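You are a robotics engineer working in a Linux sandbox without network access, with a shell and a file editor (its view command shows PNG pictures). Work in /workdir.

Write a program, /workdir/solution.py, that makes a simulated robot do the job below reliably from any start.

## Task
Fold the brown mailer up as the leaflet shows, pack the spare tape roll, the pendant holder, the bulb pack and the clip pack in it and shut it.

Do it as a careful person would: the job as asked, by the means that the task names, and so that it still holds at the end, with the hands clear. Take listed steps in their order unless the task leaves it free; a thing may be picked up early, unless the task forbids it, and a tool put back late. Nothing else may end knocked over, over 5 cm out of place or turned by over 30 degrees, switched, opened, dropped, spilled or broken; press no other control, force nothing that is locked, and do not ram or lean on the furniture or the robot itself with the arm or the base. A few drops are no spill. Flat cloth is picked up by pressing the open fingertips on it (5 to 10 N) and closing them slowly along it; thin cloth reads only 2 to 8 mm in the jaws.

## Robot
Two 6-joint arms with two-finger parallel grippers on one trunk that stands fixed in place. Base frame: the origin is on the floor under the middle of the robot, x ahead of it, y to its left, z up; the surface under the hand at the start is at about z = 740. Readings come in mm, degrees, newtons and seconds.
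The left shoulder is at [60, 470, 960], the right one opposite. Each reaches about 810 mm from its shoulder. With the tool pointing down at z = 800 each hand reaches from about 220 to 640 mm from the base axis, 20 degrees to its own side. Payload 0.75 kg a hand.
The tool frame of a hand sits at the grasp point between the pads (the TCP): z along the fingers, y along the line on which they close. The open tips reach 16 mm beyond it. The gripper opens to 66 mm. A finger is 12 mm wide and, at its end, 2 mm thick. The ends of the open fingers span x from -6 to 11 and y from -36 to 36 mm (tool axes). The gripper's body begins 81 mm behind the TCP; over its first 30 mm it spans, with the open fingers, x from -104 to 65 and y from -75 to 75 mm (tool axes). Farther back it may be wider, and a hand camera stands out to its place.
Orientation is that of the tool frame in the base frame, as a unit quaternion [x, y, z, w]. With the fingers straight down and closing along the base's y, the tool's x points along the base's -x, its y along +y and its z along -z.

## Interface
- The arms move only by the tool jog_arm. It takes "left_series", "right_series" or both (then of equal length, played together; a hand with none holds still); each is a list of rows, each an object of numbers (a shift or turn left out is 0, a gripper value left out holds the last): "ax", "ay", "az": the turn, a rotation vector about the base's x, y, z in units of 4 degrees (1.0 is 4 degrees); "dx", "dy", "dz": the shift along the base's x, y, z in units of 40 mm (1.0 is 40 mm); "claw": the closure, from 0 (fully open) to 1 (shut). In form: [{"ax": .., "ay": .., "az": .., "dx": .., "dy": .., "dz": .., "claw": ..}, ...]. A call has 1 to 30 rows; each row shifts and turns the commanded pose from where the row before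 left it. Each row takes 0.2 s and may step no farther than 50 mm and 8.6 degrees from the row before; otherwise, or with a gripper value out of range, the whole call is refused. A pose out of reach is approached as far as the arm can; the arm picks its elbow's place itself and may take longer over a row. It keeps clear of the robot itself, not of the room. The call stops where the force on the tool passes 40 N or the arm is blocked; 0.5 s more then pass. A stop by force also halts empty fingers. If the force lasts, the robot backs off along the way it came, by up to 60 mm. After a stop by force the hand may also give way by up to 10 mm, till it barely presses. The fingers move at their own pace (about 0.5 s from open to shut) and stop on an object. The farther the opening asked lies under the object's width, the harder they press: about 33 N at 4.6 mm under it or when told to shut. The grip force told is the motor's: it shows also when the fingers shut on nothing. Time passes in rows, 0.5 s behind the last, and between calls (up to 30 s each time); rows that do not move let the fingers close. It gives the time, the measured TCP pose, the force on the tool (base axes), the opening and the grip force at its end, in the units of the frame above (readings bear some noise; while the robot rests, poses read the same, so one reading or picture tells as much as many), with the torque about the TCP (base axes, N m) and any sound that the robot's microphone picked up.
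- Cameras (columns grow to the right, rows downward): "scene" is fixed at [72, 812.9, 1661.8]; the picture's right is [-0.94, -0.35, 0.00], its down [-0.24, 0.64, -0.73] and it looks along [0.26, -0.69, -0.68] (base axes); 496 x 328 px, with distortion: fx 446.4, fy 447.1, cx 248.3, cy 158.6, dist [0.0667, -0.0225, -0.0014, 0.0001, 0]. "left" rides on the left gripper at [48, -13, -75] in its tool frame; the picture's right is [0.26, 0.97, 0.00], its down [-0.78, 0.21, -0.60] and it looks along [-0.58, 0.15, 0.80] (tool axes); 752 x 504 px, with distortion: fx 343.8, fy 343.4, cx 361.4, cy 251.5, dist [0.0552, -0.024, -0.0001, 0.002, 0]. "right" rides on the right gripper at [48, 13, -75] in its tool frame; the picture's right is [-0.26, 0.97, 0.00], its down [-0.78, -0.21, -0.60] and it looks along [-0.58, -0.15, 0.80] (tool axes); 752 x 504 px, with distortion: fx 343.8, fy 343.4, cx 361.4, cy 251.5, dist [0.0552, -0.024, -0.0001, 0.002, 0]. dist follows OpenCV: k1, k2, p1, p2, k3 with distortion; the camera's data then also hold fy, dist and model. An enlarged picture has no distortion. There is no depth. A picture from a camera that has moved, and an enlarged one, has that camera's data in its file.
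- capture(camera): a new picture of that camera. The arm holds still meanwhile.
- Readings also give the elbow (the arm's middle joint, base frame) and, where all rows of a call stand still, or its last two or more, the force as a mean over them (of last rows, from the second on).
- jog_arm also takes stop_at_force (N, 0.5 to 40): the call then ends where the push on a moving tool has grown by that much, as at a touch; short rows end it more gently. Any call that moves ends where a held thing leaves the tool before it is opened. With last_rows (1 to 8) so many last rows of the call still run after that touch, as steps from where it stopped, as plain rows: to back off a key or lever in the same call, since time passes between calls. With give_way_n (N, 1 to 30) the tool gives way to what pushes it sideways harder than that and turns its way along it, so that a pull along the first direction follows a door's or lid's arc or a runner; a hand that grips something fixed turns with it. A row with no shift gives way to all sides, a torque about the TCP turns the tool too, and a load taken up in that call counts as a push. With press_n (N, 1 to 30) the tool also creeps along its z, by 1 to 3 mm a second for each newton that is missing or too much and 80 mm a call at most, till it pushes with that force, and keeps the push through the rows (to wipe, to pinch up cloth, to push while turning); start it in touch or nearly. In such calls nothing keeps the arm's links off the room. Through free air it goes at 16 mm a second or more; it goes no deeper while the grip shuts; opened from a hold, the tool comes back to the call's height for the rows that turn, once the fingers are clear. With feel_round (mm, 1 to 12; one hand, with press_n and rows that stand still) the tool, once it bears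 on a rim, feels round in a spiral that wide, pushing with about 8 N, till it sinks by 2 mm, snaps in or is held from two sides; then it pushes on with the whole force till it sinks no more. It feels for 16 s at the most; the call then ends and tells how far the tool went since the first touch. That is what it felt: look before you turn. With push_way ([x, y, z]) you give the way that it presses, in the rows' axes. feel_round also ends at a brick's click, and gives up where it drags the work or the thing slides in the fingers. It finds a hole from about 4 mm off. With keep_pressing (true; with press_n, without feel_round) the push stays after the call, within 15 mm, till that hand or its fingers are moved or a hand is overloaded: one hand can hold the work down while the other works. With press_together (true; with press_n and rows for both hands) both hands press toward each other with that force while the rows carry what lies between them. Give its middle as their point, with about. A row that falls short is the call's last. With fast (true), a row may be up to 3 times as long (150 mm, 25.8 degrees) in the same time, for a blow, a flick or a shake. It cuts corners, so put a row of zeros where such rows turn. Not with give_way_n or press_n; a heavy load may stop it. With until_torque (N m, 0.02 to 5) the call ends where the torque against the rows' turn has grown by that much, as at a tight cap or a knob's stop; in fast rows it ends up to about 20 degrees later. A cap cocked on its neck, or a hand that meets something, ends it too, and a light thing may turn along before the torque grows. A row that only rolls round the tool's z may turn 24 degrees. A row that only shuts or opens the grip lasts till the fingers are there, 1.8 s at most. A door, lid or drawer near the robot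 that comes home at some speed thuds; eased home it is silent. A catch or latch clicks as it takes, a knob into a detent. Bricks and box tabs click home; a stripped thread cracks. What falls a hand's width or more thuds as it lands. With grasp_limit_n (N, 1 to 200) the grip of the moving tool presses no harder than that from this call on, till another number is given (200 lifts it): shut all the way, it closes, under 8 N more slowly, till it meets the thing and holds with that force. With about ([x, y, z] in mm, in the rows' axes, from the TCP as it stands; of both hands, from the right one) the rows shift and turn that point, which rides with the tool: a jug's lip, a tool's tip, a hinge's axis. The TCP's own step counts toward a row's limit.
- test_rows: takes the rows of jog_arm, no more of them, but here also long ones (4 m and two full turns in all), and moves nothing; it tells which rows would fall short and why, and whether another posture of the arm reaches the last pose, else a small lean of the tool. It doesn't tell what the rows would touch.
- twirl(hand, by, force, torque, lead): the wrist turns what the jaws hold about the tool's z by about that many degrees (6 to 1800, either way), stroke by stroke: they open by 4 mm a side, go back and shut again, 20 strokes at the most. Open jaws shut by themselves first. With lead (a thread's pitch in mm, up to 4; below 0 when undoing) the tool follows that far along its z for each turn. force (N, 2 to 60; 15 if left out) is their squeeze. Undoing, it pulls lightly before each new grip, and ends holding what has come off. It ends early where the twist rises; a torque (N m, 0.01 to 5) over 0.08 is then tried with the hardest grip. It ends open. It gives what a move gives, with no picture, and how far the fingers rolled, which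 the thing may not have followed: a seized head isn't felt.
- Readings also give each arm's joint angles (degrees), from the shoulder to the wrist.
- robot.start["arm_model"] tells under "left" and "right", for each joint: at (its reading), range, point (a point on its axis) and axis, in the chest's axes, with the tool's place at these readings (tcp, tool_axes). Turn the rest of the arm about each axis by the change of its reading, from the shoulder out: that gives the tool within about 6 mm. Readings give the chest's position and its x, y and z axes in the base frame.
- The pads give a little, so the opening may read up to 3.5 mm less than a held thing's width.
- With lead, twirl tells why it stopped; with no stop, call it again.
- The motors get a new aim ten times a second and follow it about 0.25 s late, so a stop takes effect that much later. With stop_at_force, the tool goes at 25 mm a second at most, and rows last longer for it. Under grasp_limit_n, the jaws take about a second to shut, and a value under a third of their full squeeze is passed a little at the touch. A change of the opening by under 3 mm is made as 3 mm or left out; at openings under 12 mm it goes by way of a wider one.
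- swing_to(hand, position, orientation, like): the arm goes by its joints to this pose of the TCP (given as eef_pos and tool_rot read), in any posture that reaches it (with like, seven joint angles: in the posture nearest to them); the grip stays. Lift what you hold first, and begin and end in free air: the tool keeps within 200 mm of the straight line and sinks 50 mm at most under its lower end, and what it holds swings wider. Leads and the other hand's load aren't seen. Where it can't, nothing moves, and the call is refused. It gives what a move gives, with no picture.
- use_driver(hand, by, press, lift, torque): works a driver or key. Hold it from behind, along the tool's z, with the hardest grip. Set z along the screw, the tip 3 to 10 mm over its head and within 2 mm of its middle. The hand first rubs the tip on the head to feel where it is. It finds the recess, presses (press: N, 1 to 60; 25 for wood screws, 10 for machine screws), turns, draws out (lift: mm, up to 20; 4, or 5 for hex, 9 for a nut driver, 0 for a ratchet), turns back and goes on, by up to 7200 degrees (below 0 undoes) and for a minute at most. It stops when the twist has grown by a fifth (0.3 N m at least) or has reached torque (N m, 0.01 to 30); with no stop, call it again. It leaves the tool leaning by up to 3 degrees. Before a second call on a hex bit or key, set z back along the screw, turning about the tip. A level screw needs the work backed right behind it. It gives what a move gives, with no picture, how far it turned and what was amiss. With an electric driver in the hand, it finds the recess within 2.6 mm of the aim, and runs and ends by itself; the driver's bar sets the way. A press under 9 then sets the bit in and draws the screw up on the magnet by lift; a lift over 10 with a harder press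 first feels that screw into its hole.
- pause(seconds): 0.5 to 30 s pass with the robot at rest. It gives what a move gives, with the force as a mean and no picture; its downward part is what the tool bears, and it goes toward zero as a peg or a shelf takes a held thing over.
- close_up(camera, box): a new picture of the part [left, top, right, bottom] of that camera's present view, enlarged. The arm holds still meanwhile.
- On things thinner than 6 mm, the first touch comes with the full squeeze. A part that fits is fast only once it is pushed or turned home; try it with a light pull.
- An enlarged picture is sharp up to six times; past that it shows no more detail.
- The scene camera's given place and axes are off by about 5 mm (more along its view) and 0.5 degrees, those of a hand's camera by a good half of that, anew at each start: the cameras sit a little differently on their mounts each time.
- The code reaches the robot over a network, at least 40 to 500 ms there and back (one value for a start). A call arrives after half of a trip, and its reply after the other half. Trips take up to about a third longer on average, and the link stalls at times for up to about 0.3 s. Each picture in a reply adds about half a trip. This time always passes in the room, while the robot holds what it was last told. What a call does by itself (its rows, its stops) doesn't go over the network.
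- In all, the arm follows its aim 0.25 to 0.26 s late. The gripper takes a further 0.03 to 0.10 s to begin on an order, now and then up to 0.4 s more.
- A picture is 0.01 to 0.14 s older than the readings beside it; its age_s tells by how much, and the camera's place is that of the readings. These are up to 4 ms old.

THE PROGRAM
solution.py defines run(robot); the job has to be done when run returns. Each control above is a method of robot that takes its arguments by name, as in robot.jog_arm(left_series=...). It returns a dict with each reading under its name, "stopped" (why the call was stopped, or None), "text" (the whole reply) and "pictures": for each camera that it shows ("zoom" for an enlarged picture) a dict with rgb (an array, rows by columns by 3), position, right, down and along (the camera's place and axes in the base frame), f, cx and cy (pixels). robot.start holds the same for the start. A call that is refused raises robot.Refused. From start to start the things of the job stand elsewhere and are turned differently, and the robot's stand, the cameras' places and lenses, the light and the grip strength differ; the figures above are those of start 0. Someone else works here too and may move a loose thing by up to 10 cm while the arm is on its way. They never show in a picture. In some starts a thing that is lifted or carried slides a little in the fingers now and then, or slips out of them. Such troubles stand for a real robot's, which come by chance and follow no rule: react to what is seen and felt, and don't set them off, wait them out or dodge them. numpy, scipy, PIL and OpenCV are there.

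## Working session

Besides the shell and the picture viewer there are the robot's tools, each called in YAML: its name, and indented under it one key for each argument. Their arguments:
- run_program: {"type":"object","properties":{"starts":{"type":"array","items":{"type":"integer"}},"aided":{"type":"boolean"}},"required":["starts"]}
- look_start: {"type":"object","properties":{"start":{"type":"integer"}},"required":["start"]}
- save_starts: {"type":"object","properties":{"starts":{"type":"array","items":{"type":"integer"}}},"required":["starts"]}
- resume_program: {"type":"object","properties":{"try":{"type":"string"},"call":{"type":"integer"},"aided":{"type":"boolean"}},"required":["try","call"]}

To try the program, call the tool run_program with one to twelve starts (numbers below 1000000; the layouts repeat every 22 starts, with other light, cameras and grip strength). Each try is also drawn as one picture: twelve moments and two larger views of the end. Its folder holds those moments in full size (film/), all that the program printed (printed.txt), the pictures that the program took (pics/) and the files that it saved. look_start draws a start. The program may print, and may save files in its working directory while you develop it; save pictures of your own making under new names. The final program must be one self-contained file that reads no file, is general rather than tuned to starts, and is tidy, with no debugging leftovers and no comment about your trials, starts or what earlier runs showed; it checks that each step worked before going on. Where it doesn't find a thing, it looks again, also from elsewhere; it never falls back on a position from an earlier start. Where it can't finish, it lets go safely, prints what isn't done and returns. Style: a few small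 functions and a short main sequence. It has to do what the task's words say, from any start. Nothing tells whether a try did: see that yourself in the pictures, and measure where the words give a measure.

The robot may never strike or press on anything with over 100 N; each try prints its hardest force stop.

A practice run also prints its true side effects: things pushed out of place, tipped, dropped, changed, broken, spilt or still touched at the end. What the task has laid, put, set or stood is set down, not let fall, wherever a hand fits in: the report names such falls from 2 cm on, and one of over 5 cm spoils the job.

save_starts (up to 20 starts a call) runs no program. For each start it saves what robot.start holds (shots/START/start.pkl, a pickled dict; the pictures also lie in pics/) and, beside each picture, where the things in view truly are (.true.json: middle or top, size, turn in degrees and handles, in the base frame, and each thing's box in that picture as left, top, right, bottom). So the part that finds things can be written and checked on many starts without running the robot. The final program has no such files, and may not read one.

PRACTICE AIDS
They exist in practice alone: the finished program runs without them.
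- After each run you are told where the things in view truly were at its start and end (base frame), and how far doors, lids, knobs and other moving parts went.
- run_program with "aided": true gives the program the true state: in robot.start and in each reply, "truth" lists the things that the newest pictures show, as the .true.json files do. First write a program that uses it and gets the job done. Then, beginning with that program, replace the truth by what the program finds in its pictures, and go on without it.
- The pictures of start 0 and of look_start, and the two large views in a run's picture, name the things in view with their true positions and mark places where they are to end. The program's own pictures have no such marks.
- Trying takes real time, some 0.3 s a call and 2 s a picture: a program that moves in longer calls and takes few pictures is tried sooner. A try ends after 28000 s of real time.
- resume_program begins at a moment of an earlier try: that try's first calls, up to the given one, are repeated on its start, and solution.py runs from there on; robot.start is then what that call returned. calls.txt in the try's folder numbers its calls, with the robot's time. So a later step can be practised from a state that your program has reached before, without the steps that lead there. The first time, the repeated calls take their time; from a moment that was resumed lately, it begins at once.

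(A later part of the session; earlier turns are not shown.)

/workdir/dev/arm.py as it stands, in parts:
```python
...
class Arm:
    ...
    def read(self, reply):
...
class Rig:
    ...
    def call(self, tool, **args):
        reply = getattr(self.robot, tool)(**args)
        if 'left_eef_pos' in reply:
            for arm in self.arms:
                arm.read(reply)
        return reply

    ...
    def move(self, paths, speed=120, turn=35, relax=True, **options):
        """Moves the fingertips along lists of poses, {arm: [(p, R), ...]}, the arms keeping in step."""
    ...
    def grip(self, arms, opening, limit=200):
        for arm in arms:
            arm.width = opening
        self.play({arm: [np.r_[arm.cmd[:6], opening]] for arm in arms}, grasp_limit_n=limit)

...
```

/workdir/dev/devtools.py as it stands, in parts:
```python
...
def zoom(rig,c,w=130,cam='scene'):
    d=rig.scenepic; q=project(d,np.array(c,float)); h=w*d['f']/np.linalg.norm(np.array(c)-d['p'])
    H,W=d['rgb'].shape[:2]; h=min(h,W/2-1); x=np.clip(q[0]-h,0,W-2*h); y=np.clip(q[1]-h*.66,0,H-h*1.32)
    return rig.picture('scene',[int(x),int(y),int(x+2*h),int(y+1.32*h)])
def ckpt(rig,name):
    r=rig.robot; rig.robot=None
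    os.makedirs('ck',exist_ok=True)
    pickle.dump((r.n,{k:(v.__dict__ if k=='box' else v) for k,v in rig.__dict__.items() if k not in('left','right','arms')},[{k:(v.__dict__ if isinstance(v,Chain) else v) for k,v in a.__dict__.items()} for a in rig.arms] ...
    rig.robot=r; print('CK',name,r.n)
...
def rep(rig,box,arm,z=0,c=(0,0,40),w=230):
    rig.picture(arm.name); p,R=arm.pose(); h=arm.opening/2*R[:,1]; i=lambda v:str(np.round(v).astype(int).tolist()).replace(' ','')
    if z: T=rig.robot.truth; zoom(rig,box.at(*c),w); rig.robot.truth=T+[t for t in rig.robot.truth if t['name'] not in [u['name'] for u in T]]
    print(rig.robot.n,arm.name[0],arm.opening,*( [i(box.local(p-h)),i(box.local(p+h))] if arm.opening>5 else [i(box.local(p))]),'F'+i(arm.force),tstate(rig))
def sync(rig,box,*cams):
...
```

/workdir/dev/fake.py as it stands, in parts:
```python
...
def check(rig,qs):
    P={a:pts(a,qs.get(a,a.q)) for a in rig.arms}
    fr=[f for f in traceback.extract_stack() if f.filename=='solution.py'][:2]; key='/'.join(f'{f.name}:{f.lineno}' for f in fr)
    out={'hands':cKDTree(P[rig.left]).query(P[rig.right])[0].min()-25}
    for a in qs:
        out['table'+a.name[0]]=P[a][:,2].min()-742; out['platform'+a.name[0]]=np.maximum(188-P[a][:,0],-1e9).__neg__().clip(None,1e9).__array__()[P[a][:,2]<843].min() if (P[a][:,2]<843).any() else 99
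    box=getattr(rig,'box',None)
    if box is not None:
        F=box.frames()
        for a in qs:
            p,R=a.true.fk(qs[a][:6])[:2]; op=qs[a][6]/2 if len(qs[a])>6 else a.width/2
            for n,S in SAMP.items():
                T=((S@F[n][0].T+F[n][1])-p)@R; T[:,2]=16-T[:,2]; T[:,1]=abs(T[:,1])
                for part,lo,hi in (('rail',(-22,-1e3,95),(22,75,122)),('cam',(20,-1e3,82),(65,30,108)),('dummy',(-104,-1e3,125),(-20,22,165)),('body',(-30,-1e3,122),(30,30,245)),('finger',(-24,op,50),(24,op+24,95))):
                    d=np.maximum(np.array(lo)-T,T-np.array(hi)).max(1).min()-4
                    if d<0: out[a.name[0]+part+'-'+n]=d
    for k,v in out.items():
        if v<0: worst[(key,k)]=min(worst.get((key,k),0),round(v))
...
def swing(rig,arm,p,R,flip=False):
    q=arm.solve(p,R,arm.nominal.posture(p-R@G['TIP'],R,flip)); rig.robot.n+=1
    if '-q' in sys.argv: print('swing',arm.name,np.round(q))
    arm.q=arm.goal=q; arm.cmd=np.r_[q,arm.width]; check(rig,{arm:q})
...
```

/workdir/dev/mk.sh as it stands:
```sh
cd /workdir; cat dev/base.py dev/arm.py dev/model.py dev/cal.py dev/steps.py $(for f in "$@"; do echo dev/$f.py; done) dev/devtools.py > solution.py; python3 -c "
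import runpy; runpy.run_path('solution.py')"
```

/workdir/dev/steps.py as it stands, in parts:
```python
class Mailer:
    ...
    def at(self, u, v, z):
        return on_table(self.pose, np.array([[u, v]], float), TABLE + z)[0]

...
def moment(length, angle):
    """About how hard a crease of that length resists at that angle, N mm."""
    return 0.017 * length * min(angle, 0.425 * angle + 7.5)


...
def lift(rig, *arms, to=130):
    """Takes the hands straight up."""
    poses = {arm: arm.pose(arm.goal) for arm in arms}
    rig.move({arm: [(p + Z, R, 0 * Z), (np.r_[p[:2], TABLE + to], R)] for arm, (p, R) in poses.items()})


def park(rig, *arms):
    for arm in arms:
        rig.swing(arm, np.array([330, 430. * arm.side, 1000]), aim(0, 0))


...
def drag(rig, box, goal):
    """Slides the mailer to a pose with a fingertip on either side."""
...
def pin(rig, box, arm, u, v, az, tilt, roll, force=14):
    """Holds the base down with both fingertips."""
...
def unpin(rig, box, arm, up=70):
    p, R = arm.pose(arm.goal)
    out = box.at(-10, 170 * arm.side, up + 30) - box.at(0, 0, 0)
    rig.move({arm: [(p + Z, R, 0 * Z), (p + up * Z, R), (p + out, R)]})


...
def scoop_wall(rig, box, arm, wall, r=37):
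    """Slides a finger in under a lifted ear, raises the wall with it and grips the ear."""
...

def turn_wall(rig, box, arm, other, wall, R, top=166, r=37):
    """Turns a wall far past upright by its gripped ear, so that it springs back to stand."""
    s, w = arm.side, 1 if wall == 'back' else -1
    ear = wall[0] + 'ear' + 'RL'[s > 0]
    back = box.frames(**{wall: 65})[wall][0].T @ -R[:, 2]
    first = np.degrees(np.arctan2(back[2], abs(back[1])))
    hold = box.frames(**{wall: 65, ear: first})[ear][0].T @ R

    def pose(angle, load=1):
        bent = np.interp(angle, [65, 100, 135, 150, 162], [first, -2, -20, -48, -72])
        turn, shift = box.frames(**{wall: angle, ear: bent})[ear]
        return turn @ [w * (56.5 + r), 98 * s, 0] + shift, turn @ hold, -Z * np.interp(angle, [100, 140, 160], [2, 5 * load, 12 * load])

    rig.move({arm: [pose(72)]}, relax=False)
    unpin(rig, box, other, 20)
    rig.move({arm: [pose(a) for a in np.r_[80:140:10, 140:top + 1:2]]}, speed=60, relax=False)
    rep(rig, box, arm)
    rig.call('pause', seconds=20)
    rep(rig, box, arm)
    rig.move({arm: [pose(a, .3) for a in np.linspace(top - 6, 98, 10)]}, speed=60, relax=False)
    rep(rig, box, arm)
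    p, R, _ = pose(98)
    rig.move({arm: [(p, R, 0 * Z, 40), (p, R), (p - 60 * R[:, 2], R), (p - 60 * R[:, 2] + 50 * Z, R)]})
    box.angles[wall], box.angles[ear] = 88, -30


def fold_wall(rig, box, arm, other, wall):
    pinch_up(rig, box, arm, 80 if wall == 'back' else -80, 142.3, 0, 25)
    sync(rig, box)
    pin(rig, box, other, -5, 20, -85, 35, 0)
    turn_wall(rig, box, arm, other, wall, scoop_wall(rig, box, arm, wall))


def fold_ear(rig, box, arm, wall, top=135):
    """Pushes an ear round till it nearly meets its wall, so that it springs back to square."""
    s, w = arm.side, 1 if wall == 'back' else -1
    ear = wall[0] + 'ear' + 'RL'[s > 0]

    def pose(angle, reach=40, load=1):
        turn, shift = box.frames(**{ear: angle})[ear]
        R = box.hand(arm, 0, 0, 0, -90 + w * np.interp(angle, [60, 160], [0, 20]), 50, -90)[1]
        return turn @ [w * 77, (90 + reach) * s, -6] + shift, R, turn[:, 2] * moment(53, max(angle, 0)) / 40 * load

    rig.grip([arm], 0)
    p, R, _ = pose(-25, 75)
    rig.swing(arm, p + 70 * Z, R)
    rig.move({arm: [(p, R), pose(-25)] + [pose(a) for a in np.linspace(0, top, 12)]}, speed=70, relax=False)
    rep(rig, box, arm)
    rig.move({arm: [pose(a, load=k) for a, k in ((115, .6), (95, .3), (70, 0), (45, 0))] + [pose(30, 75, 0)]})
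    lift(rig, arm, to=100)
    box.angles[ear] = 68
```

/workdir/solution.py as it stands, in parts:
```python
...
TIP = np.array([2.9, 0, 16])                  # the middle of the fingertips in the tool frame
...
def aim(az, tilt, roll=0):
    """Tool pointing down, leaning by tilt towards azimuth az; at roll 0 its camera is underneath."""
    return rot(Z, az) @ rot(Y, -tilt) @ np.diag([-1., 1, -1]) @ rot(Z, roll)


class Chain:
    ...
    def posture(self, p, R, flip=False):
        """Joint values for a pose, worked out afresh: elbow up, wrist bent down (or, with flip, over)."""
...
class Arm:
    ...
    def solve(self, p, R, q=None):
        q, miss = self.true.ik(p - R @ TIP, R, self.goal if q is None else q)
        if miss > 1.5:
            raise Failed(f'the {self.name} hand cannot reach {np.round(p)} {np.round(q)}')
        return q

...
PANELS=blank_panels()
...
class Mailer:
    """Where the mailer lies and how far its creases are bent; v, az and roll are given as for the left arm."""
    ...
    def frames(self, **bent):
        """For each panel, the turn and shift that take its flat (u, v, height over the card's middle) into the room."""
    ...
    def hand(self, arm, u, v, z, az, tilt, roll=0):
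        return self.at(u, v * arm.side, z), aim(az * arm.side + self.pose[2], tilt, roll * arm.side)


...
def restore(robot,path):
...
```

```bash
cd /workdir && cat > dev/q1.py <<'EOF'
import runpy,numpy as np
G=runpy.run_path('/workdir/solution.py'); globals().update(G)
class Rb: n=0
rig=restore(Rb(),'/workdir/runs/024_start13/ck_drag.pkl'); arm=rig.left
for wall,x in(('back',350),('front',380)):
  box=Mailer([x,0,0]); s=1; w=1 if wall=='back' else -1; ear=wall[0]+'earL'
  for az in(-90,):
    R=box.hand(arm,0,0,0,az,58-65/8,w*65-90)[1]
    back = box.frames(**{wall: 65})[wall][0].T @ -R[:, 2]
    first = np.degrees(np.arctan2(back[2], abs(back[1])))
    hold = box.frames(**{wall: 65, ear: first})[ear][0].T @ R
    print(wall,first)
    for flip in (0,1):
        p,R0=box.hand(arm,w*93,151,2,az,58,-90); print(flip,np.round(arm.nominal.posture(p-R0@TIP,R0,flip)))
    for angle in (65,100,120,135,145,150,156,162,166):
        bent = np.interp(angle, [65, 100, 135, 150, 162], [first, -2, -20, -48, -72])
        turn, shift = box.frames(**{wall: angle, ear: bent})[ear]; p=turn @ [w * (56.5 + 37), 98 * s, 0] + shift; Rr=turn@hold
        print(angle,np.round(Rr[:,2],2),*[np.round(arm.nominal.posture(p-Rr@TIP,Rr,f))[3:] for f in(0,1)])
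EOF
python3 dev/q1.py
```

```text
back 19.605537977016265
0 [ 19.  48. 103.  89.  53. -55.]
1 [ 19.  48. 103. -91. -53. 125.]
65 [ 0.  -0.8 -0.6] [  82.   42. -103.] [-98. -42.  77.]
100 [ 0.1 -0.8 -0.6] [ 101.   42. -161.] [-79. -42.  19.]
120 [ 0.1 -0.8 -0.6] [112.  38. 168.] [-68. -38. -12.]
135 [ 0.2 -0.8 -0.6] [124.  35. 143.] [-56. -35. -37.]
145 [ 0.2 -0.6 -0.8] [103.  21. 149.] [-77. -21. -31.]
150 [ 0.2 -0.5 -0.8] [ 83.  15. 162.] [-97. -15. -18.]
156 [ 0.2 -0.4 -0.9] [  26.   11. -148.] [-154.  -11.   32.]
162 [ 0.3 -0.2 -0.9] [ -19.   19. -108.] [161. -19.  72.]
166 [ 0.4 -0.2 -0.9] [-37.  16. -90.] [143. -16.  90.]
front 19.605537977016247
0 [ 31.  39. 135. 117.  55. -84.]
1 [ 31.  39. 135. -63. -55.  96.]
65 [ 0.  -0.8 -0.6] [107.  38.   5.] [ -73.  -38. -175.]
100 [-0.1 -0.8 -0.6] [99. 46. 49.] [ -81.  -46. -131.]
120 [-0.1 -0.8 -0.6] [90. 48. 79.] [ -90.  -48. -101.]
135 [-0.2 -0.8 -0.6] [ 80.  51. 104.] [-100.  -51.  -76.]
145 [-0.2 -0.6 -0.8] [ 66.  43. 138.] [-114.  -43.  -42.]
150 [-0.2 -0.5 -0.8] [ 54.  43. 159.] [-126.  -43.  -21.]
156 [-0.2 -0.4 -0.9] [  39.   49. -176.] [-141.  -49.    4.]
162 [-0.3 -0.2 -0.9] [  27.   60. -156.] [-153.  -60.   24.]
166 [-0.4 -0.2 -0.9] [  29.   65. -156.] [-151.  -65.   24.]
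```

```bash
cd /workdir && python3 - <<'EOF'
s=open('dev/steps.py').read()
s=s.replace("def turn_wall(rig, box, arm, other, wall, R, top=166, r=37):","def turn_wall(rig, box, arm, other, wall, R, top=146, r=37):")
s=s.replace("[65, 100, 135, 150, 162], [first, -2, -20, -48, -72])","[65, 100, 146], [first, -4, -32])")
s=s.replace("-Z * np.interp(angle, [100, 140, 160], [2, 5 * load, 12 * load])","-Z * np.interp(angle, [100, 140], [2, 5 * load])")
s=s.replace("""np.r_[80:140:10, 140:top + 1:2]]}, speed=60, relax=False)
    rep(rig, box, arm)
    rig.call('pause', seconds=20)
    rep(rig, box, arm)
""","""np.linspace(80, top, 10)]}, speed=60, relax=False)
    rep(rig, box, arm)
""")
s=s.replace("""np.linspace(top - 6, 98, 10)]}, speed=60, relax=False)
    rep(rig, box, arm)
    p, R, _ = pose(98)""","""np.linspace(top - 6, 82, 8)]}, speed=60, relax=False)
    p, R, _ = pose(82)""").replace("box.angles[wall], box.angles[ear] = 88, -30","box.angles[wall], box.angles[ear] = 75, -8")
s=s.replace("def fold_wall(",'''def crease_wall(rig, box, arm, other, wall, AZ=25, ROLL=90, V=65):
    """Presses a raised wall over till it nearly lies on the base, so that it springs back to upright."""
    w, first = 1 if wall == 'back' else -1, box.angles[wall]

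    def pose(angle, load=1, gap=4):
        turn, shift = box.frames(**{wall: angle})[wall]
        R = box.hand(arm, 0, 0, 0, -90 - w * AZ, np.interp(angle, [85, 150], [52, 10]), ROLL)[1]
        force = np.interp(angle, [first, 140, 150, 162], [0, 5, 8, 16]) * load
        box.angles[wall] = angle  # dev
        return turn @ [w * (56.5 + 45), V * arm.side, -gap] + shift, R, turn[:, 2] * force

    pin(rig, box, other, 0, 178, -90, 30, 0)
    rig.grip([arm], 0)
    p, R, _ = pose(first, 0, 22)
    away = p - 110 * R[:, 2], R
    rig.swing(arm, *away)
    rig.move({arm: [(p, R)]})
    for a in np.r_[np.linspace(first, 145, 7), 150, 156, 162, 166]:
        rig.move({arm: [pose(a)]}, speed=60, relax=False)
    rep(rig, box, arm)
    rig.call('pause', seconds=15)
    rep(rig, box, arm)
    for a in np.linspace(160, 85, 7):
        rig.move({arm: [pose(a, .3)]}, speed=60, relax=False)
    rig.move({arm: [(p, R, 0 * Z), away]})
    unpin(rig, box, other, 30)


def fold_wall(''')
open('dev/steps.py','w').write(s)
EOF
for az in 10 25; do for roll in 90 -90 0 180; do cat > dev/exp14.py <<EOF
def main(robot):
    rig=restore(robot,'/workdir/runs/039_start13/ck_front.pkl'); box=rig.box
    L,R=rig.arms; box.pose=np.array([380.,0,0]); box.angles['front']=0
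    crease_wall(rig,box,L,R,'back',$az,$roll); box.angles['front']=80
    crease_wall(rig,box,L,R,'front',$az,$roll)
EOF
sh dev/mk.sh exp14; echo $az $roll; python3 dev/fake.py | sed 's/crease_wall//g;s/main://g' | tr '\n' ' '; echo; done; done
```

```text
10 90
['662', ':624', 'move:240', 'line:158', 'solve:147'] sol.Failed: the left hand cannot reach [421.  65. 784.] [ 37.  40.  87.  42.  45. 173.] dry ok, rows 24   662/:622 lfinger-wingL-16 lrail-wingL-16 lfinger-bearL-2   662/:624 lfinger-bearL-1 lrail-wingL-16 lfinger-wingL-16 lrail-lid-4 lfinger-lid-4 lrail-tuck-1 
10 -90
dry ok, rows 126   662/:622 lfinger-wingL-11 lrail-wingL-16 lfinger-bearL-1 lcam-wingL-3   662/:624 lfinger-bearL-1 lrail-wingL-16 lfinger-wingL-16 lcam-wingL-16 lrail-lid-1 lfinger-lid-2 lrail-tuck-1   662/:629 lcam-lid-4 lcam-wingL-17 lfinger-lid-5 lfinger-wingL-15 lrail-lid-5 lrail-tuck-5 lrail-wingL-16 lfinger-bearL0   662/:630 lfinger-bearL-1 lrail-wingL-7 lcam-wingL-14 lfinger-wingL-5   663/:622 lfinger-fearL0   663/:624 lfinger-fearL-1 ldummy-wingL-20 ldummy-lid-7   663/:629 ldummy-lid-6 ldummy-wingL-16 lfinger-fearL0 
10 0
dry ok, rows 126   662/:622 lfinger-wingL-14 lfinger-bearL-2 lrail-wingL-6   662/:624 lfinger-bearL-1 lrail-wingL-16 lfinger-wingL-15 lfinger-lid-2   662/:629 lrail-wingL-17 lfinger-lid-6 lcam-wingL-2 lfinger-wingL-15 ldummy-tuck-3 lfinger-bearL0   662/:630 lfinger-bearL-1 lrail-wingL-5 lfinger-wingL-8   663/:622 lfinger-fearL0   663/:624 lfinger-fearL-1   663/:629 lfinger-fearL0 
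10 180
dry ok, rows 126   662/:622 lfinger-wingL-13 lcam-wingL-17 lfinger-bearL-2 lrail-wingL-5   662/:624 lfinger-bearL-1 lrail-wingL-16 lcam-wingL-17 lfinger-wingL-15 lcam-lid-3 lfinger-lid-1   662/:629 lrail-wingL-17 lcam-lid-9 lfinger-lid-5 lcam-wingL-16 lfinger-wingL-15 lfinger-bearL0   662/:630 lfinger-bearL-1 lrail-wingL-4 lcam-wingL-16 lfinger-wingL-7   663/:622 lfinger-fearL0   663/:624 lfinger-fearL-1   663/:629 lfinger-fearL0 
25 90
['662', ':624', 'move:240', 'line:158', 'solve:147'] sol.Failed: the left hand cannot reach [413.  65. 780.] [ 39.  44.  78.  29.  56. 173.] dry ok, rows 26   662/:622 lfinger-wingL-7 lrail-wingL-13   662/:624 lrail-wingL-16 lfinger-wingL-14 lrail-lid-2 lfinger-lid-1 
25 -90
dry ok, rows 126   662/:622 lrail-wingL-8 lcam-wingL-13 lfinger-wingL-3   662/:624 lrail-wingL-16 lcam-wingL-15 lfinger-wingL-14 lrail-lid-3 lfinger-lid-1 lrail-tuck-1   662/:629 lcam-wingL-16 lfinger-lid-3 lfinger-wingL-13 lrail-lid-2 lrail-tuck-3 lrail-wingL-11   662/:630 lcam-wingL-9   663/:622 platforml-1   663/:624 ldummy-wingL-11   663/:629 ldummy-wingL-7   663/:630 platforml-1 
25 0
['663', ':622', 'move:240', 'line:158', 'solve:147'] sol.Failed: the left hand cannot reach [265. 128. 836.] [  55.    9.  146.  162.   28. -173.] dry ok, rows 76   662/:622 lfinger-wingL-6 lrail-wingL-2   662/:624 lrail-wingL-10 lfinger-wingL-16 lfinger-lid-3   662/:629 lrail-wingL-13 lfinger-lid-3 lfinger-wingL-15 ldummy-tuck-2   662/:630 lfinger-wingL-3 
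25 180
dry ok, rows 127   662/:622 lcam-wingL-16 lfinger-wingL-4 lrail-wingL-2   662/:624 lcam-lid-3 lrail-wingL-6 lcam-wingL-17 lfinger-wingL-15   662/:629 lrail-wingL-13 lfinger-lid-2 lfinger-wingL-13 lcam-lid-6 lcam-wingL-16   662/:630 lcam-wingL-6   663/:621 platforml-20   663/:622 platforml-19   663/:624 platforml0   663/:630 platforml-20 
```

```bash
cd /workdir && cat > dev/clear.py <<'EOF'
"""clearance helper for searches"""
import runpy,numpy as np,cv2
G=runpy.run_path('/workdir/solution.py'); globals().update(G)
def samp(poly):
    poly=np.float32(poly); lo,hi=poly.min(0),poly.max(0)
    P=[(u,v,0) for u in np.linspace(lo[0],hi[0],int((hi[0]-lo[0])/8)+2) for v in np.linspace(lo[1],hi[1],int((hi[1]-lo[1])/8)+2) if cv2.pointPolygonTest(poly,(float(u),float(v)),True)>-.1]
    return np.array(P+[(*q,0) for q in poly])
SAMP={n:samp(p[3]) for n,p in PANELS.items()}
def cloud(box,names=None,**b):
    F=box.frames(**b); return np.vstack([S@F[n][0].T+F[n][1] for n,S in SAMP.items() if names is None or n in names])
def clearance(C,p,R,op=0):
    T=(C-(p-R@TIP))@R; T[:,2]=16-T[:,2]; T[:,1]=abs(T[:,1]); op=op/2; out={}
    for part,lo,hi in (('rail',(-22,-1e3,95),(22,75,122)),('cam',(20,-1e3,82),(65,30,108)),('dummy',(-104,-1e3,125),(-20,22,165)),('body',(-30,-1e3,122),(30,30,245)),('finger',(-24,op,50),(24,op+24,95))):
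        out[part]=np.maximum(np.array(lo)-T,T-np.array(hi)).max(1).min()
    k=min(out,key=out.get); return out[k],k
class Rb: n=0
rig=restore(Rb(),'/workdir/runs/024_start13/ck_drag.pkl'); L,Rr=rig.arms
def joints(arm,p,R,flip=0):
    q=arm.nominal.posture(p-R@TIP,R,flip)
    try: return np.round(arm.solve(p,R,q))
    except Exception: return None
EOF
cat > dev/q2.py <<'EOF'
exec(open('/workdir/dev/clear.py').read())
box=Mailer([375,0,0])
for roll in(0,-45,-90,45,180):
  print('roll',roll)
  for a in(73,85,100,120,140,162):
    T,t=box.frames(back=a)['back']; p=T@[56.5+45,70,-4]+t; C=cloud(box,back=a,bearL=np.interp(a,[140,162],[-8,-70])); best=[]
    for az in range(-180,-89,10):
        for tilt in(15,25,35,45,55):
            R=aim(az,tilt,roll); c=clearance(C,p,R)
            if c[0]>0 and joints(L,p,R) is not None: best.append((round(c[0]),az,tilt))
    print(' ',a,sorted(best)[::-1][:5],len(best))
EOF
python3 dev/q2.py
```

```text
roll 0
  73 [] 0
  85 [(1, -130, 55)] 1
  100 [(10, -140, 55), (8, -130, 55), (8, -140, 45), (6, -150, 35), (5, -140, 35)] 10
  120 [(23, -150, 45), (22, -180, 25), (20, -140, 55), (20, -140, 45), (20, -160, 35)] 32
  140 [(38, -180, 25), (36, -160, 35), (34, -170, 25), (30, -150, 35), (30, -180, 15)] 41
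  162 [(12, -180, 15), (11, -180, 25), (8, -170, 15), (7, -110, 15), (7, -120, 15)] 14
roll -45
  73 [] 0
  85 [] 0
  100 [(15, -140, 55), (10, -130, 55), (9, -140, 45), (8, -150, 35), (4, -120, 55)] 8
  120 [(27, -150, 45), (25, -160, 35), (24, -150, 35), (23, -140, 55), (21, -140, 45)] 32
  140 [(36, -160, 35), (35, -160, 25), (34, -170, 25), (33, -180, 25), (32, -150, 35)] 41
  162 [(11, -170, 15), (10, -150, 15), (10, -160, 15), (10, -180, 15), (8, -140, 15)] 16
roll -90
  73 [] 0
  85 [(2, -130, 55)] 1
  100 [(10, -130, 55), (9, -140, 45), (6, -150, 35), (5, -120, 55), (2, -130, 45)] 5
  120 [(25, -150, 45), (23, -160, 35), (21, -140, 55), (21, -140, 45), (20, -150, 35)] 29
  140 [(38, -180, 25), (36, -160, 35), (34, -170, 25), (32, -160, 25), (30, -150, 35)] 41
  162 [(14, -180, 25), (14, -180, 15), (11, -170, 15), (7, -170, 25), (6, -110, 15)] 14
roll 45
  73 [] 0
  85 [(4, -140, 45), (2, -130, 55)] 2
  100 [(15, -140, 55), (10, -130, 55), (10, -140, 45), (10, -150, 35), (8, -140, 35)] 13
  120 [(27, -150, 45), (25, -160, 35), (23, -150, 35), (21, -140, 45), (20, -140, 55)] 27
  140 [(34, -160, 25), (32, -150, 35), (30, -150, 25), (29, -150, 45), (27, -140, 35)] 32
  162 [(9, -160, 15), (8, -90, 15), (8, -150, 15), (7, -140, 15), (6, -100, 15)] 13
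roll 180
  73 [] 0
  85 [] 0
  100 [(14, -140, 55), (9, -130, 55), (9, -140, 45), (7, -130, 45), (5, -120, 55)] 9
  120 [(25, -150, 45), (23, -160, 35), (22, -140, 45), (20, -150, 35), (20, -170, 25)] 32
  140 [(38, -180, 25), (36, -160, 35), (34, -170, 25), (31, -160, 25), (30, -150, 35)] 41
  162 [(12, -180, 15), (11, -180, 25), (8, -170, 15), (6, -170, 25), (3, -110, 15)] 11
```

```bash
cd /workdir && python3 - <<'EOF'
s=open('dev/steps.py').read()
s=s.replace("def crease_wall(rig, box, arm, other, wall, AZ=25, ROLL=90, V=65):","def crease_wall(rig, box, arm, other, wall):")
s=s.replace("R = box.hand(arm, 0, 0, 0, -90 - w * AZ, np.interp(angle, [85, 150], [52, 10]), ROLL)[1]",
"R = box.hand(arm, 0, 0, 0, *((-140, np.interp(angle, [100, 160], [50, 20]), 30) if w > 0 else (-70, 12, 0)))[1]")
s=s.replace("V * arm.side, -gap]","60 * arm.side, -gap]")
s=s.replace("np.linspace(160, 85, 7)","np.linspace(160, 95, 7)").replace("""    rig.move({arm: [(p, R, 0 * Z), away]})""","""    rig.move({arm: [pose(90, 0, 22), away]})""")
open('dev/steps.py','w').write(s)
EOF
cat > dev/exp14.py <<'EOF'
def main(robot):
    rig=restore(robot,'/workdir/runs/024_start13/ck_drag.pkl'); box=rig.box
    L,R=rig.arms
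    fold_wall(rig,box,L,R,'back'); park(rig,L); sync(rig,box)
    drag(rig,box,np.array([380,0,0])); sync(rig,box); ckpt(rig,'back0')
    crease_wall(rig,box,L,R,'back'); park(rig,R); sync(rig,box); ckpt(rig,'back')
    fold_wall(rig,box,L,R,'front'); park(rig,L); sync(rig,box); ckpt(rig,'front0')
    crease_wall(rig,box,L,R,'front'); park(rig,R,L); sync(rig,box); ckpt(rig,'front')
    zoom(rig,box.at(0,0,40),230)
EOF
sh dev/mk.sh exp14; python3 dev/fake.py
```

```text
['main:664', 'crease_wall:621', 'swing:49', 'solve:147'] sol.Failed: the left hand cannot reach [534. 114. 850.] [  22.   61.   24.   43.  108. -146.]
dry ok, rows 159
```

```bash
cd /workdir && python3 - <<'EOF'
s=open('dev/steps.py').read()
s=s.replace("""    away = p - 110 * R[:, 2], R
    rig.swing(arm, *away)
    rig.move({arm: [(p, R)]})
""","""    away = box.at(100 * w, 175 * arm.side, 70), R
    rig.swing(arm, away[0] + 50 * Z, R)
    rig.move({arm: [away, (p, R)]})
""").replace("[pose(90, 0, 22), away]","[pose(90, 0, 30), away]")
open('dev/steps.py','w').write(s)
EOF
sh dev/mk.sh exp14; python3 dev/fake.py
```

```text
['main:664', 'crease_wall:622', 'move:240', 'line:158', 'solve:147'] sol.Failed: the left hand cannot reach [474. 106. 792.] [  25.   68.   31.   45.  101. -148.]
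dry ok, rows 159
```

```bash
cd /workdir && sed -i 's/((-140, np.interp(angle, \[100, 160\], \[50, 20\]), 30)/((-130, np.interp(angle, [105, 160], [52, 18]), 30)/' dev/steps.py && cat > dev/exp14.py <<'EOF'
def main(robot):
    rig=restore(robot,'/workdir/runs/024_start13/ck_drag.pkl'); box=rig.box
    L,R=rig.arms
    fold_wall(rig,box,L,R,'back'); park(rig,L); sync(rig,box); ckpt(rig,'back0')
    crease_wall(rig,box,L,R,'back'); sync(rig,box); ckpt(rig,'back')
    drag(rig,box,np.array([380,0,0])); sync(rig,box); park(rig,R)
    fold_wall(rig,box,L,R,'front'); park(rig,L); sync(rig,box); ckpt(rig,'front0')
    crease_wall(rig,box,L,R,'front'); park(rig,R,L); sync(rig,box); ckpt(rig,'front')
    zoom(rig,box.at(0,0,40),230)
EOF
sh dev/mk.sh exp14; python3 dev/fake.py
```

```text
dry ok, rows 391
  main:663/crease_wall:624 lfinger-wingL-10 lfinger-lid-5
  main:663/crease_wall:629 lfinger-wingL0
  main:664/drag:517 lrail-wingL-5
  main:665/fold_wall:637 rrail-tuck-13 rrail-lid-13 rrail-wingR-12
  main:665/fold_wall:638 rrail-lid-13 rrail-wingR-12
  main:666/crease_wall:624 lrail-lid-5 lrail-wingL-5
  main:666/crease_wall:629 lrail-lid-3 lrail-wingL-3
```

```bash
cd /workdir && python3 - <<'EOF'
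s=open('dev/steps.py').read()
s=s.replace("if w > 0 else (-70, 12, 0)))[1]","if w > 0 else (0, 12, 180)))[1]")
s=s.replace("    pin(rig, box, other, -5, 20, -85, 35, 0)\n","    pin(rig, box, other, *((-5, 20, -85, 35, 0) if wall == 'back' else (0, 35, 0, 10, 180)))\n")
s=s.replace("    rig.move({arm: [pose(90, 0, 30), away]})","    rig.move({arm: [pose(90, 0, 30), away]})\n    box.angles[wall] = 90")
open('dev/steps.py','w').write(s)
EOF
sh dev/mk.sh exp14; python3 dev/fake.py
```

```text
dry ok, rows 391
  main:664/crease_wall:624 lfinger-wingL-10 lfinger-lid-5
  main:664/crease_wall:629 lfinger-wingL0
  main:665/drag:517 lrail-wingL-5
  main:666/fold_wall:638 hands-15
```

```bash
cd /workdir && sed -i "s/fr=\[f for f in traceback.extract_stack() if f.filename=='solution.py'\]\[:2\]/fr=[f for f in traceback.extract_stack() if f.filename=='solution.py' and f.name not in ('move','swing','play','grip','settle')][:3]/" dev/fake.py && python3 dev/fake.py | grep hands; grep -n "" solution.py | sed -n '578,606p' | cut -c1-120 | grep -n "rig\.\|unpin"
```

```text
  main:666/fold_wall:638/pin:527 hands-15
  main:666/fold_wall:638/pin:528 hands-11
1:578:    rig.move({arm: [pose(84, 65, -1.5, 13), pose(100, 65, -1.5, 13, 1), pose(100, 65, -1.5, 0)]}, relax=False)
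19:596:    rig.move({arm: [pose(72)]}, relax=False)
20:597:    unpin(rig, box, other, 20)
21:598:    rig.move({arm: [pose(a) for a in np.linspace(80, top, 10)]}, speed=60, relax=False)
23:600:    rig.move({arm: [pose(a, .3) for a in np.linspace(top - 6, 82, 8)]}, speed=60, relax=False)
25:602:    rig.move({arm: [(p, R, 0 * Z, 40), (p, R), (p - 60 * R[:, 2], R), (p - 60 * R[:, 2] + 50 * Z, R)]})
```

```bash
cd /workdir && python3 - <<'EOF'
s=open('dev/steps.py').read()
s=s.replace("142.3, 0, 25)\n    sync(rig, box)","142.3, 0, 25)\n    park(rig, arm)\n    sync(rig, box)")
open('dev/steps.py','w').write(s)
EOF
sh dev/mk.sh exp14; python3 dev/fake.py
```

```text
dry ok, rows 391
  main:665/crease_wall:624 lfinger-wingL-10 lfinger-lid-5
  main:665/crease_wall:629 lfinger-wingL0
  main:666/drag:517 lrail-wingL-5
```

resume_program:
  try: "024_start13"
  call: 48
  aided: true

```text
start 13: the program ran to its end; ended at 361 s after 184 calls; force stops 0; side effects: none; picture: runs/041_start13/film.png
truly, at the start (base frame, mm): brown mailer middle [342.0, -2.0, 741.0], turned -79.0 degrees; spare tape roll middle [335.0, 346.0, 748.0], turned 62.0 degrees; brown mailer inside top [346.0, -1.0, 743.0], turned -79.0 degrees; pendant holder middle [542.0, 233.0, 756.0], turned -69.0 degrees; bulb pack middle [413.0, -310.0, 755.0], turned -80.0 degrees; clip pack middle [509.0, -315.0, 751.0], turned -84.0 degrees; brown mailer right outer wall middle [366.0, -122.0, 741.0], turned to -0.0 degrees (shut 90.0, open 0.0); brown mailer right front ear middle [282.0, -131.0, 741.0], turned to -0.0 degrees (shut 90.0, open 0.0); brown mailer right wall top middle [372.0, -154.0, 741.0], turned to 0.0 degrees (shut 90.0, open 0.0); brown mailer right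 inner wall middle [378.0, -185.0, 741.0], turned to 0.0 degrees (shut 90.0, open 0.0); brown mailer right back ear middle [447.0, -98.0, 741.0], turned to 0.0 degrees (shut 90.0, open 0.0); brown mailer front wall middle [259.0, -18.0, 741.0], turned to 0.0 degrees (shut 90.0, open 0.0); brown mailer back wall middle [427.0, 14.0, 741.0], turned to -0.0 degrees (shut 90.0, open 0.0); brown mailer right lid wing middle [529.0, -71.0, 741.0], turned to 0.0 degrees (shut 90.0, open 0.0); brown mailer left front ear middle [238.0, 95.0, 741.0], turned to -0.0 degrees (shut 90.0, open 0.0); brown mailer left outer wall middle [319.0, 118.0, 741.0], turned to -0.0 degrees (shut 90.0, open 0.0)
truly, at the end (base frame, mm): brown mailer middle [374.0, -4.0, 742.0], turned -89.0 degrees; spare tape roll middle [335.0, 346.0, 748.0], turned 62.0 degrees; brown mailer inside top [378.0, -4.0, 743.0], turned -89.0 degrees; pendant holder middle [542.0, 233.0, 756.0], turned -69.0 degrees; bulb pack middle [413.0, -310.0, 755.0], turned -80.0 degrees; clip pack middle [509.0, -315.0, 751.0], turned -84.0 degrees; brown mailer right inner wall middle [377.0, -191.0, 741.0], turned to 0.2 degrees (shut 90.0, open 0.0); brown mailer right lid wing middle [430.0, -106.0, 855.0], turned to -0.2 degrees (shut 90.0, open 0.0); brown mailer left inner wall middle [371.0, 183.0, 743.0], turned to 0.7 degrees (shut 90.0, open 0.0); brown mailer left lid wing middle [427.0, 100.0, 855.0], turned to 0.4 degrees (shut 90.0, open 0.0); brown mailer right wall top middle [377.0, -159.0, 742.0], turned to -0.2 degrees (shut 90.0, open 0.0); brown mailer left wall top middle [372.0, 151.0, 742.0], turned to 0.8 degrees (shut 90.0, open 0.0); brown mailer right outer wall middle [376.0, -126.0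, 742.0], turned to 0.0 degrees (shut 90.0, open 0.0); brown mailer left front ear middle [302.0, 103.0, 771.0], turned to -43.5 degrees (shut 90.0, open 0.0); brown mailer right back ear middle [449.0, -110.0, 770.0], turned to -45.1 degrees (shut 90.0, open 0.0); brown mailer left outer wall middle [372.0, 119.0, 742.0], turned to 0.5 degrees (shut 90.0, open 0.0)
truly, parts that move: brown mailer right outer wall turns from 90 (shut) to 0 (open) degrees: -0 at the start, -0.3 to 0.6 on the way, 0 at the end; brown mailer right front ear turns from 90 (shut) to 0 (open) degrees: -0 at the start, -76.4 to 0.2 on the way, -43.5 at the end; brown mailer right wall top turns from 90 (shut) to 0 (open) degrees: 0 at the start, -0.3 to 0 on the way, -0.2 at the end; brown mailer right inner wall turns from 90 (shut) to 0 (open) degrees: 0 at the start, 0 to 0.4 on the way, 0.2 at the end; brown mailer right back ear turns from 90 (shut) to 0 (open) degrees: 0 at the start, -78.8 to 0 on the way, -45.1 at the end; brown mailer front wall turns from 90 (shut) to 0 (open) degrees: 0 at the start, 0 to 162 on the way, 97 at the end; brown mailer back wall turns from 90 (shut) to 0 (open) degrees: -0 at the start, -0 to 162.6 on the way, 91.5 at the end; brown mailer right lid wing turns from 90 (shut) to 0 (open) degrees: 0 at the start, -0.2 to 0 on the way, -0.2 at the end
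58 l 58.1 [80,82,3] [80,136,27] F[-6,11,14] M[355, 1, 742] y3 t0 bearL=30
63 sync [354.3  -0.7   3.3] 0 bearL=10
84 l 31.7 [46,79,39] [75,88,29] F[10,9,-6] M[356, -3, 741] y2 t0 back=66 bearL=24
86 l 2.3 [61,94,34] F[-2,2,0] M[351, -1, 743] y5 t1 back=71 bearL=14
90 l 2.9 [29,102,24] F[4,-1,1] M[340, 12, 742] y-2 t1 back=141 bearL=-35 bearR=-7
96 sync [379.   -7.6  22.6] 0 back=70 bearL=-14
CK back0 96
120 l 0.0 [1,57,27] F[6,4,26] M[371, -11, 741] y25 t0 back=153 bearL=-41 bearR=-41
122 l 0.0 [-3,58,18] F[7,-3,18] M[371, -11, 741] y25 t0 back=163 bearL=-79 bearR=-79
134 sync [371.8 -11.8  25.1] 0 back=100 bearL=-45
CK back 134
148 sync [376.7  -7.    5.2] 0 bearL=-45 bearR=-45
159 l 59.7 [-80,81,3] [-80,135,27] F[-2,10,16] M[377, -5, 742] y5 t0 back=93 bearL=-45 fearL=34
164 sync [377.   -6.    5.6] 0 bearL=-45 bearR=-45
179 l 31.0 [-34,81,37] [-63,88,27] F[-7,6,-7] M[380, -8, 742] y5 t0 back=92 bearR=-45 fearL=17 front=70
181 l 2.5 [-58,101,37] F[8,-11,-10] M[379, -1, 742] y0 t1 back=92 bearR=-45 fearL=8 front=69
185 l 3.2 [-30,99,26] F[-7,3,12] M[381, 6, 741] y11 t0 back=92 fearL=-37 front=142
191 sync [367.4  -3.5   2.8] 0 back=92 bearR=-45 front=76
CK front0 191
215 l 0.0 [2,64,28] F[-10,7,24] M[374, -4, 741] y1 t0 back=92 bearR=-45 fearL=-40 fearR=-39 front=153
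217 l 0.0 [5,64,19] F[0,-4,13] M[374, -4, 741] y1 t0 back=92 bearR=-45 fearL=-76 fearR=-76 front=162
231 sync [374.3  -4.    0.9] 0 bearR=-45 fearL=-44 fearR=-44
CK front 231
```

```bash
cd /workdir
python3 - <<'EOF'
s=open('dev/steps.py').read()
s=s.replace("    unpin(rig, box, other, 20)\n","    unpin(rig, box, other, 20)\n    pin(rig, box, other, 0, 178, -90, 30, 0)\n")
s=s.replace("    pin(rig, box, other, 0, 178, -90, 30, 0)\n    rig.grip([arm], 0)\n","    rig.grip([arm], 0)\n")
s=s.replace("scoop_wall(rig, box, arm, wall))\n","scoop_wall(rig, box, arm, wall))\n    sync(rig, box)\n    crease_wall(rig, box, arm, other, wall)\n")
old=s[s.index("def fold_ear("):]
new='''def fold_ear(rig, box, arm, wall, top=150):
    """Pushes an ear round till it nearly meets its wall, so that it springs back to square."""
    s, w = arm.side, 1 if wall == 'back' else -1
    ear = wall[0] + 'ear' + 'RL'[s > 0]

    def pose(angle, reach=40, load=1, gap=6):
        turn, shift = box.frames(**{ear: angle})[ear]
        R = box.hand(arm, 0, 0, 0, -90 + w * np.interp(angle, [90, 160], [0, 12]), 50, -90)[1]
        box.angles[ear] = angle  # dev
        return turn @ [w * 73, (90 + reach) * s, -gap] + shift, R, turn[:, 2] * moment(53, max(angle, 0)) / 40 * load

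    rig.grip([arm], 0)
    p, R, _ = pose(0, 30, gap=62)
    rig.swing(arm, p + box.at(0, 45 * s, 50) - box.at(0, 0, 0), R)
    rig.move({arm: [(p, R), pose(0, 32, gap=35)]})
    for a in np.linspace(0, top, 12):
        rig.move({arm: [pose(a)]}, speed=70, relax=False)
    rep(rig, box, arm)
    rig.move({arm: [pose(a, load=k) for a, k in ((125, .6), (100, .3), (75, 0), (50, 0))] + [pose(35, 75, 0)]})
    box.angles[ear] = 77
    lift(rig, arm, to=60)
'''
s=s.replace(old,new)
open('dev/steps.py','w').write(s)
EOF
cat > dev/exp15.py <<'EOF'
def main(robot):
    rig=restore(robot,'/workdir/runs/041_start13/ck_front.pkl'); box=rig.box
    L,R=rig.arms; box.angles.update(back=92,front=97,bearL=-45,fearL=-45)
    for a,b in((L,R),(R,L)):
        pin(rig,box,b,0,25,0,10,180)
        fold_ear(rig,box,a,'back'); fold_ear(rig,box,a,'front'); park(rig,a); unpin(rig,box,b); sync(rig,box); ckpt(rig,'ears'+a.name)
    park(rig,L); zoom(rig,box.at(0,0,40),230)
EOF
sh dev/mk.sh exp15; python3 dev/fake.py
```

```text
dry ok, rows 161
  main:670/pin:526 rcam-tuck0 lcam-tuck0
  main:670/pin:527 rcam-tuck0 lcam-tuck0
  main:671/fold_ear:661 lfinger-back-2 lfinger-lid-2 lfinger-bearL-6 lrail-wingL-2 lfinger-wingL-2 ldummy-wingL-6 rfinger-back-2 rfinger-lid-2 rfinger-bearR-6 rrail-wingR-2 rfinger-wingR-2 rdummy-wingR-6
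  main:671/fold_ear:663 lfinger-bearL-11 lfinger-fearL-12 rfinger-bearR-11 rfinger-fearR-12
```

```bash
cd /workdir && cat > dev/q3.py <<'EOF'
exec(open('/workdir/dev/clear.py').read())
box=Mailer([375,0,0]); box.angles.update(back=90,front=92,bearL=77,fearL=-45)
for w,ear in((1,'bearL'),(-1,'fearL')):
 for roll in(-90,-45,0,45,90):
  out=[]
  for a,az in((-45,-5),(0,0),(60,0),(100,10),(125,18),(150,25)):
    T,t=box.frames(**{ear:a})[ear]; p=T@[w*73,130,-6]+t; C=cloud(box,[n for n in PANELS if n!=ear or a>90],**{ear:a})
    R=aim(-90+w*az,52,roll); c=clearance(C,p,R); q=joints(L,p,R)
    out.append(f'{c[0]:.0f}{c[1][0]}'+('X' if q is None else f'({q[3]:.0f},{q[5]:.0f})'))
  print(ear,roll,*out)
EOF
python3 dev/q3.py
```

```text
bearL -90 15r(73,-39) 20r(83,-47) 11r(90,-53) 11r(110,-59) 11r(125,-64) 5c(138,-69)
bearL -45 13r(73,-84) 22f(83,-92) 15f(90,-98) 10c(110,-104) 10d(125,-109) 2d(138,-114)
bearL 0 17c(73,-129) 22c(83,-137) 13c(91,-143) 13c(110,-149) 13c(125,-154) 6r(139,-159)
bearL 45 27rX 20fX 11r(91,172) 2r(111,165) -2r(126,160) -6r(140,155)
bearL 90 12r(74,140) 20r(84,132) 13r(92,126) 11r(111,120) 6c(127,114) -0c(140,109)
fearL -90 23f(125,-77) 20f(108,-71) 20f(101,-62) 10r(85,-52) 3f(76,-47) -13d(70,-45)
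fearL -45 27r(125,-122) 20f(108,-115) 13c(101,-107) 2d(85,-97) -18d(76,-92) -18d(70,-89)
fearL 0 16c(125,-167) 23c(109,-161) 13c(101,-152) 12r(85,-142) -9r(76,-137) -13r(71,-135)
fearL 45 23c(126,147) 21f(109,154) 14f(102,162) -2r(86,172) -4rX -1fX
fearL 90 25f(126,102) 20f(110,108) 20f(102,116) 3c(86,127) -4c(77,132) -7f(71,134)
```

```bash
cd /workdir && python3 - <<'EOF'
s=open('dev/steps.py').read()
s=s.replace("-90 + w * np.interp(angle, [90, 160], [0, 12]), 50, -90)","-90 + np.interp(angle, [60, 145], [0, 24 if w > 0 else -16]), 52, -90)").replace("wall, top=150):","wall, top=145):")
open('dev/steps.py','w').write(s)
EOF
sed -i 's/pin(rig,box,b,0,25,0,10,180)/pin(rig,box,b,-5,25,0,12,180)/' dev/exp15.py; sh dev/mk.sh exp15; python3 dev/fake.py
```

```text
dry ok, rows 166
  main:671/fold_ear:661 lcam-fearL0 lfinger-bearL-8 ldummy-wingL-8 rcam-fearR0 rfinger-bearR-8 rdummy-wingR-8
  main:671/fold_ear:663 lfinger-bearL-8 lfinger-fearL-9 rfinger-bearR-8 rfinger-fearR-9
```

resume_program:
  try: "041_start13"
  call: 231
  aided: true

```text
start 13: the program ran to its end; ended at 483 s after 102 calls; force stops 0; side effects: none; picture: runs/042_start13/film.png
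truly, at the start (base frame, mm): brown mailer middle [342.0, -2.0, 741.0], turned -79.0 degrees; spare tape roll middle [335.0, 346.0, 748.0], turned 62.0 degrees; brown mailer inside top [346.0, -1.0, 743.0], turned -79.0 degrees; pendant holder middle [542.0, 233.0, 756.0], turned -69.0 degrees; bulb pack middle [413.0, -310.0, 755.0], turned -80.0 degrees; clip pack middle [509.0, -315.0, 751.0], turned -84.0 degrees; brown mailer right outer wall middle [366.0, -122.0, 741.0], turned to -0.0 degrees (shut 90.0, open 0.0); brown mailer right front ear middle [282.0, -131.0, 741.0], turned to -0.0 degrees (shut 90.0, open 0.0); brown mailer right wall top middle [372.0, -154.0, 741.0], turned to 0.0 degrees (shut 90.0, open 0.0); brown mailer right inner wall middle [378.0, -185.0, 741.0], turned to 0.0 degrees (shut 90.0, open 0.0); brown mailer right back ear middle [447.0, -98.0, 741.0], turned to 0.0 degrees (shut 90.0, open 0.0); brown mailer front wall middle [259.0, -18.0, 741.0], turned to 0.0 degrees (shut 90.0, open 0.0); brown mailer back wall middle [427.0, 14.0, 741.0], turned to -0.0 degrees (shut 90.0, open 0.0); brown mailer right lid wing middle [529.0, -71.0, 741.0], turned to 0.0 degrees (shut 90.0, open 0.0); brown mailer left front ear middle [238.0, 95.0, 741.0], turned to -0.0 degrees (shut 90.0, open 0.0); brown mailer left outer wall middle [319.0, 118.0, 741.0], turned to -0.0 degrees (shut 90.0, open 0.0)
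truly, at the end (base frame, mm): brown mailer middle [388.0, -4.0, 741.0], turned -89.0 degrees; spare tape roll middle [335.0, 346.0, 748.0], turned 62.0 degrees; brown mailer inside top [392.0, -4.0, 743.0], turned -89.0 degrees; pendant holder middle [542.0, 233.0, 756.0], turned -69.0 degrees; bulb pack middle [411.0, -319.0, 755.0], turned -78.0 degrees; clip pack middle [509.0, -315.0, 751.0], turned -84.0 degrees; brown mailer right inner wall middle [391.0, -191.0, 742.0], turned to 0.2 degrees (shut 90.0, open 0.0); brown mailer left inner wall middle [385.0, 182.0, 742.0], turned to 0.7 degrees (shut 90.0, open 0.0); brown mailer right lid wing middle [445.0, -107.0, 855.0], turned to -0.3 degrees (shut 90.0, open 0.0); brown mailer left lid wing middle [441.0, 100.0, 855.0], turned to 0.4 degrees (shut 90.0, open 0.0); brown mailer right wall top middle [391.0, -159.0, 742.0], turned to -0.2 degrees (shut 90.0, open 0.0); brown mailer left wall top middle [386.0, 151.0, 742.0], turned to 0.8 degrees (shut 90.0, open 0.0); brown mailer right front ear middle [354.0, -98.0, 772.0], turned to 81.5 degrees (shut 90.0, open 0.0); brown mailer right outer wall middle [390.0, -127.0, 742.0], turned to 0.0 degrees (shut 90.0, open 0.0); brown mailer left outer wall middle [386.0, 118.0, 742.0], turned to 0.0 degrees (shut 90.0, open 0.0); brown mailer right back ear middle [421.0, -100.0, 769.0], turned to 76.3 degrees (shut 90.0, open 0.0)
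truly, parts that move: brown mailer right outer wall turns from 90 (shut) to 0 (open) degrees: -0 at the start, -0.3 to 0.6 on the way, 0 at the end; brown mailer right front ear turns from 90 (shut) to 0 (open) degrees: -0 at the start, -76.4 to 154 on the way, 81.5 at the end; brown mailer right wall top turns from 90 (shut) to 0 (open) degrees: 0 at the start, -0.3 to 0 on the way, -0.2 at the end; brown mailer right inner wall turns from 90 (shut) to 0 (open) degrees: 0 at the start, 0 to 0.4 on the way, 0.2 at the end; brown mailer right back ear turns from 90 (shut) to 0 (open) degrees: 0 at the start, -78.8 to 150 on the way, 76.3 at the end; brown mailer front wall turns from 90 (shut) to 0 (open) degrees: 0 at the start, 0 to 84.1 on the way, 82.5 at the end; brown mailer back wall turns from 90 (shut) to 0 (open) degrees: -0 at the start, -0 to 162.6 on the way, 91 at the end; brown mailer right lid wing turns from 90 (shut) to 0 (open) degrees: 0 at the start, -0.3 to 0 on the way, -0.3 at the end
256 l 0.0 [32,61,20] F[-5,5,3] M[373, -4, 741] y1 t0 back=87 bearL=146 bearR=-45 fearR=-44
274 l 0.0 [-26,62,14] F[-3,12,2] M[381, -9, 742] y-5 t0 back=87 bearL=74 bearR=-45 fearL=160 fearR=-44 front=84
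281 sync [380.4  -8.8  -4.6] 0 back=88 bearR=-45 fearL=86 fearR=-44 front=84
CK earsleft 281
306 r 0.0 [33,-60,22] F[-5,-5,3] M[380, -9, 741] y-5 t0 back=86 bearL=74 bearR=150 fearL=86 fearR=-43
324 r 0.0 [-25,-63,23] F[-3,-15,7] M[388, -4, 741] y1 t0 back=90 bearL=74 bearR=76 fearL=86 fearR=154 front=82
331 sync [388.4  -4.1   0.9] 0 back=91 bearL=74 fearL=86 front=82
CK earsright 331
```

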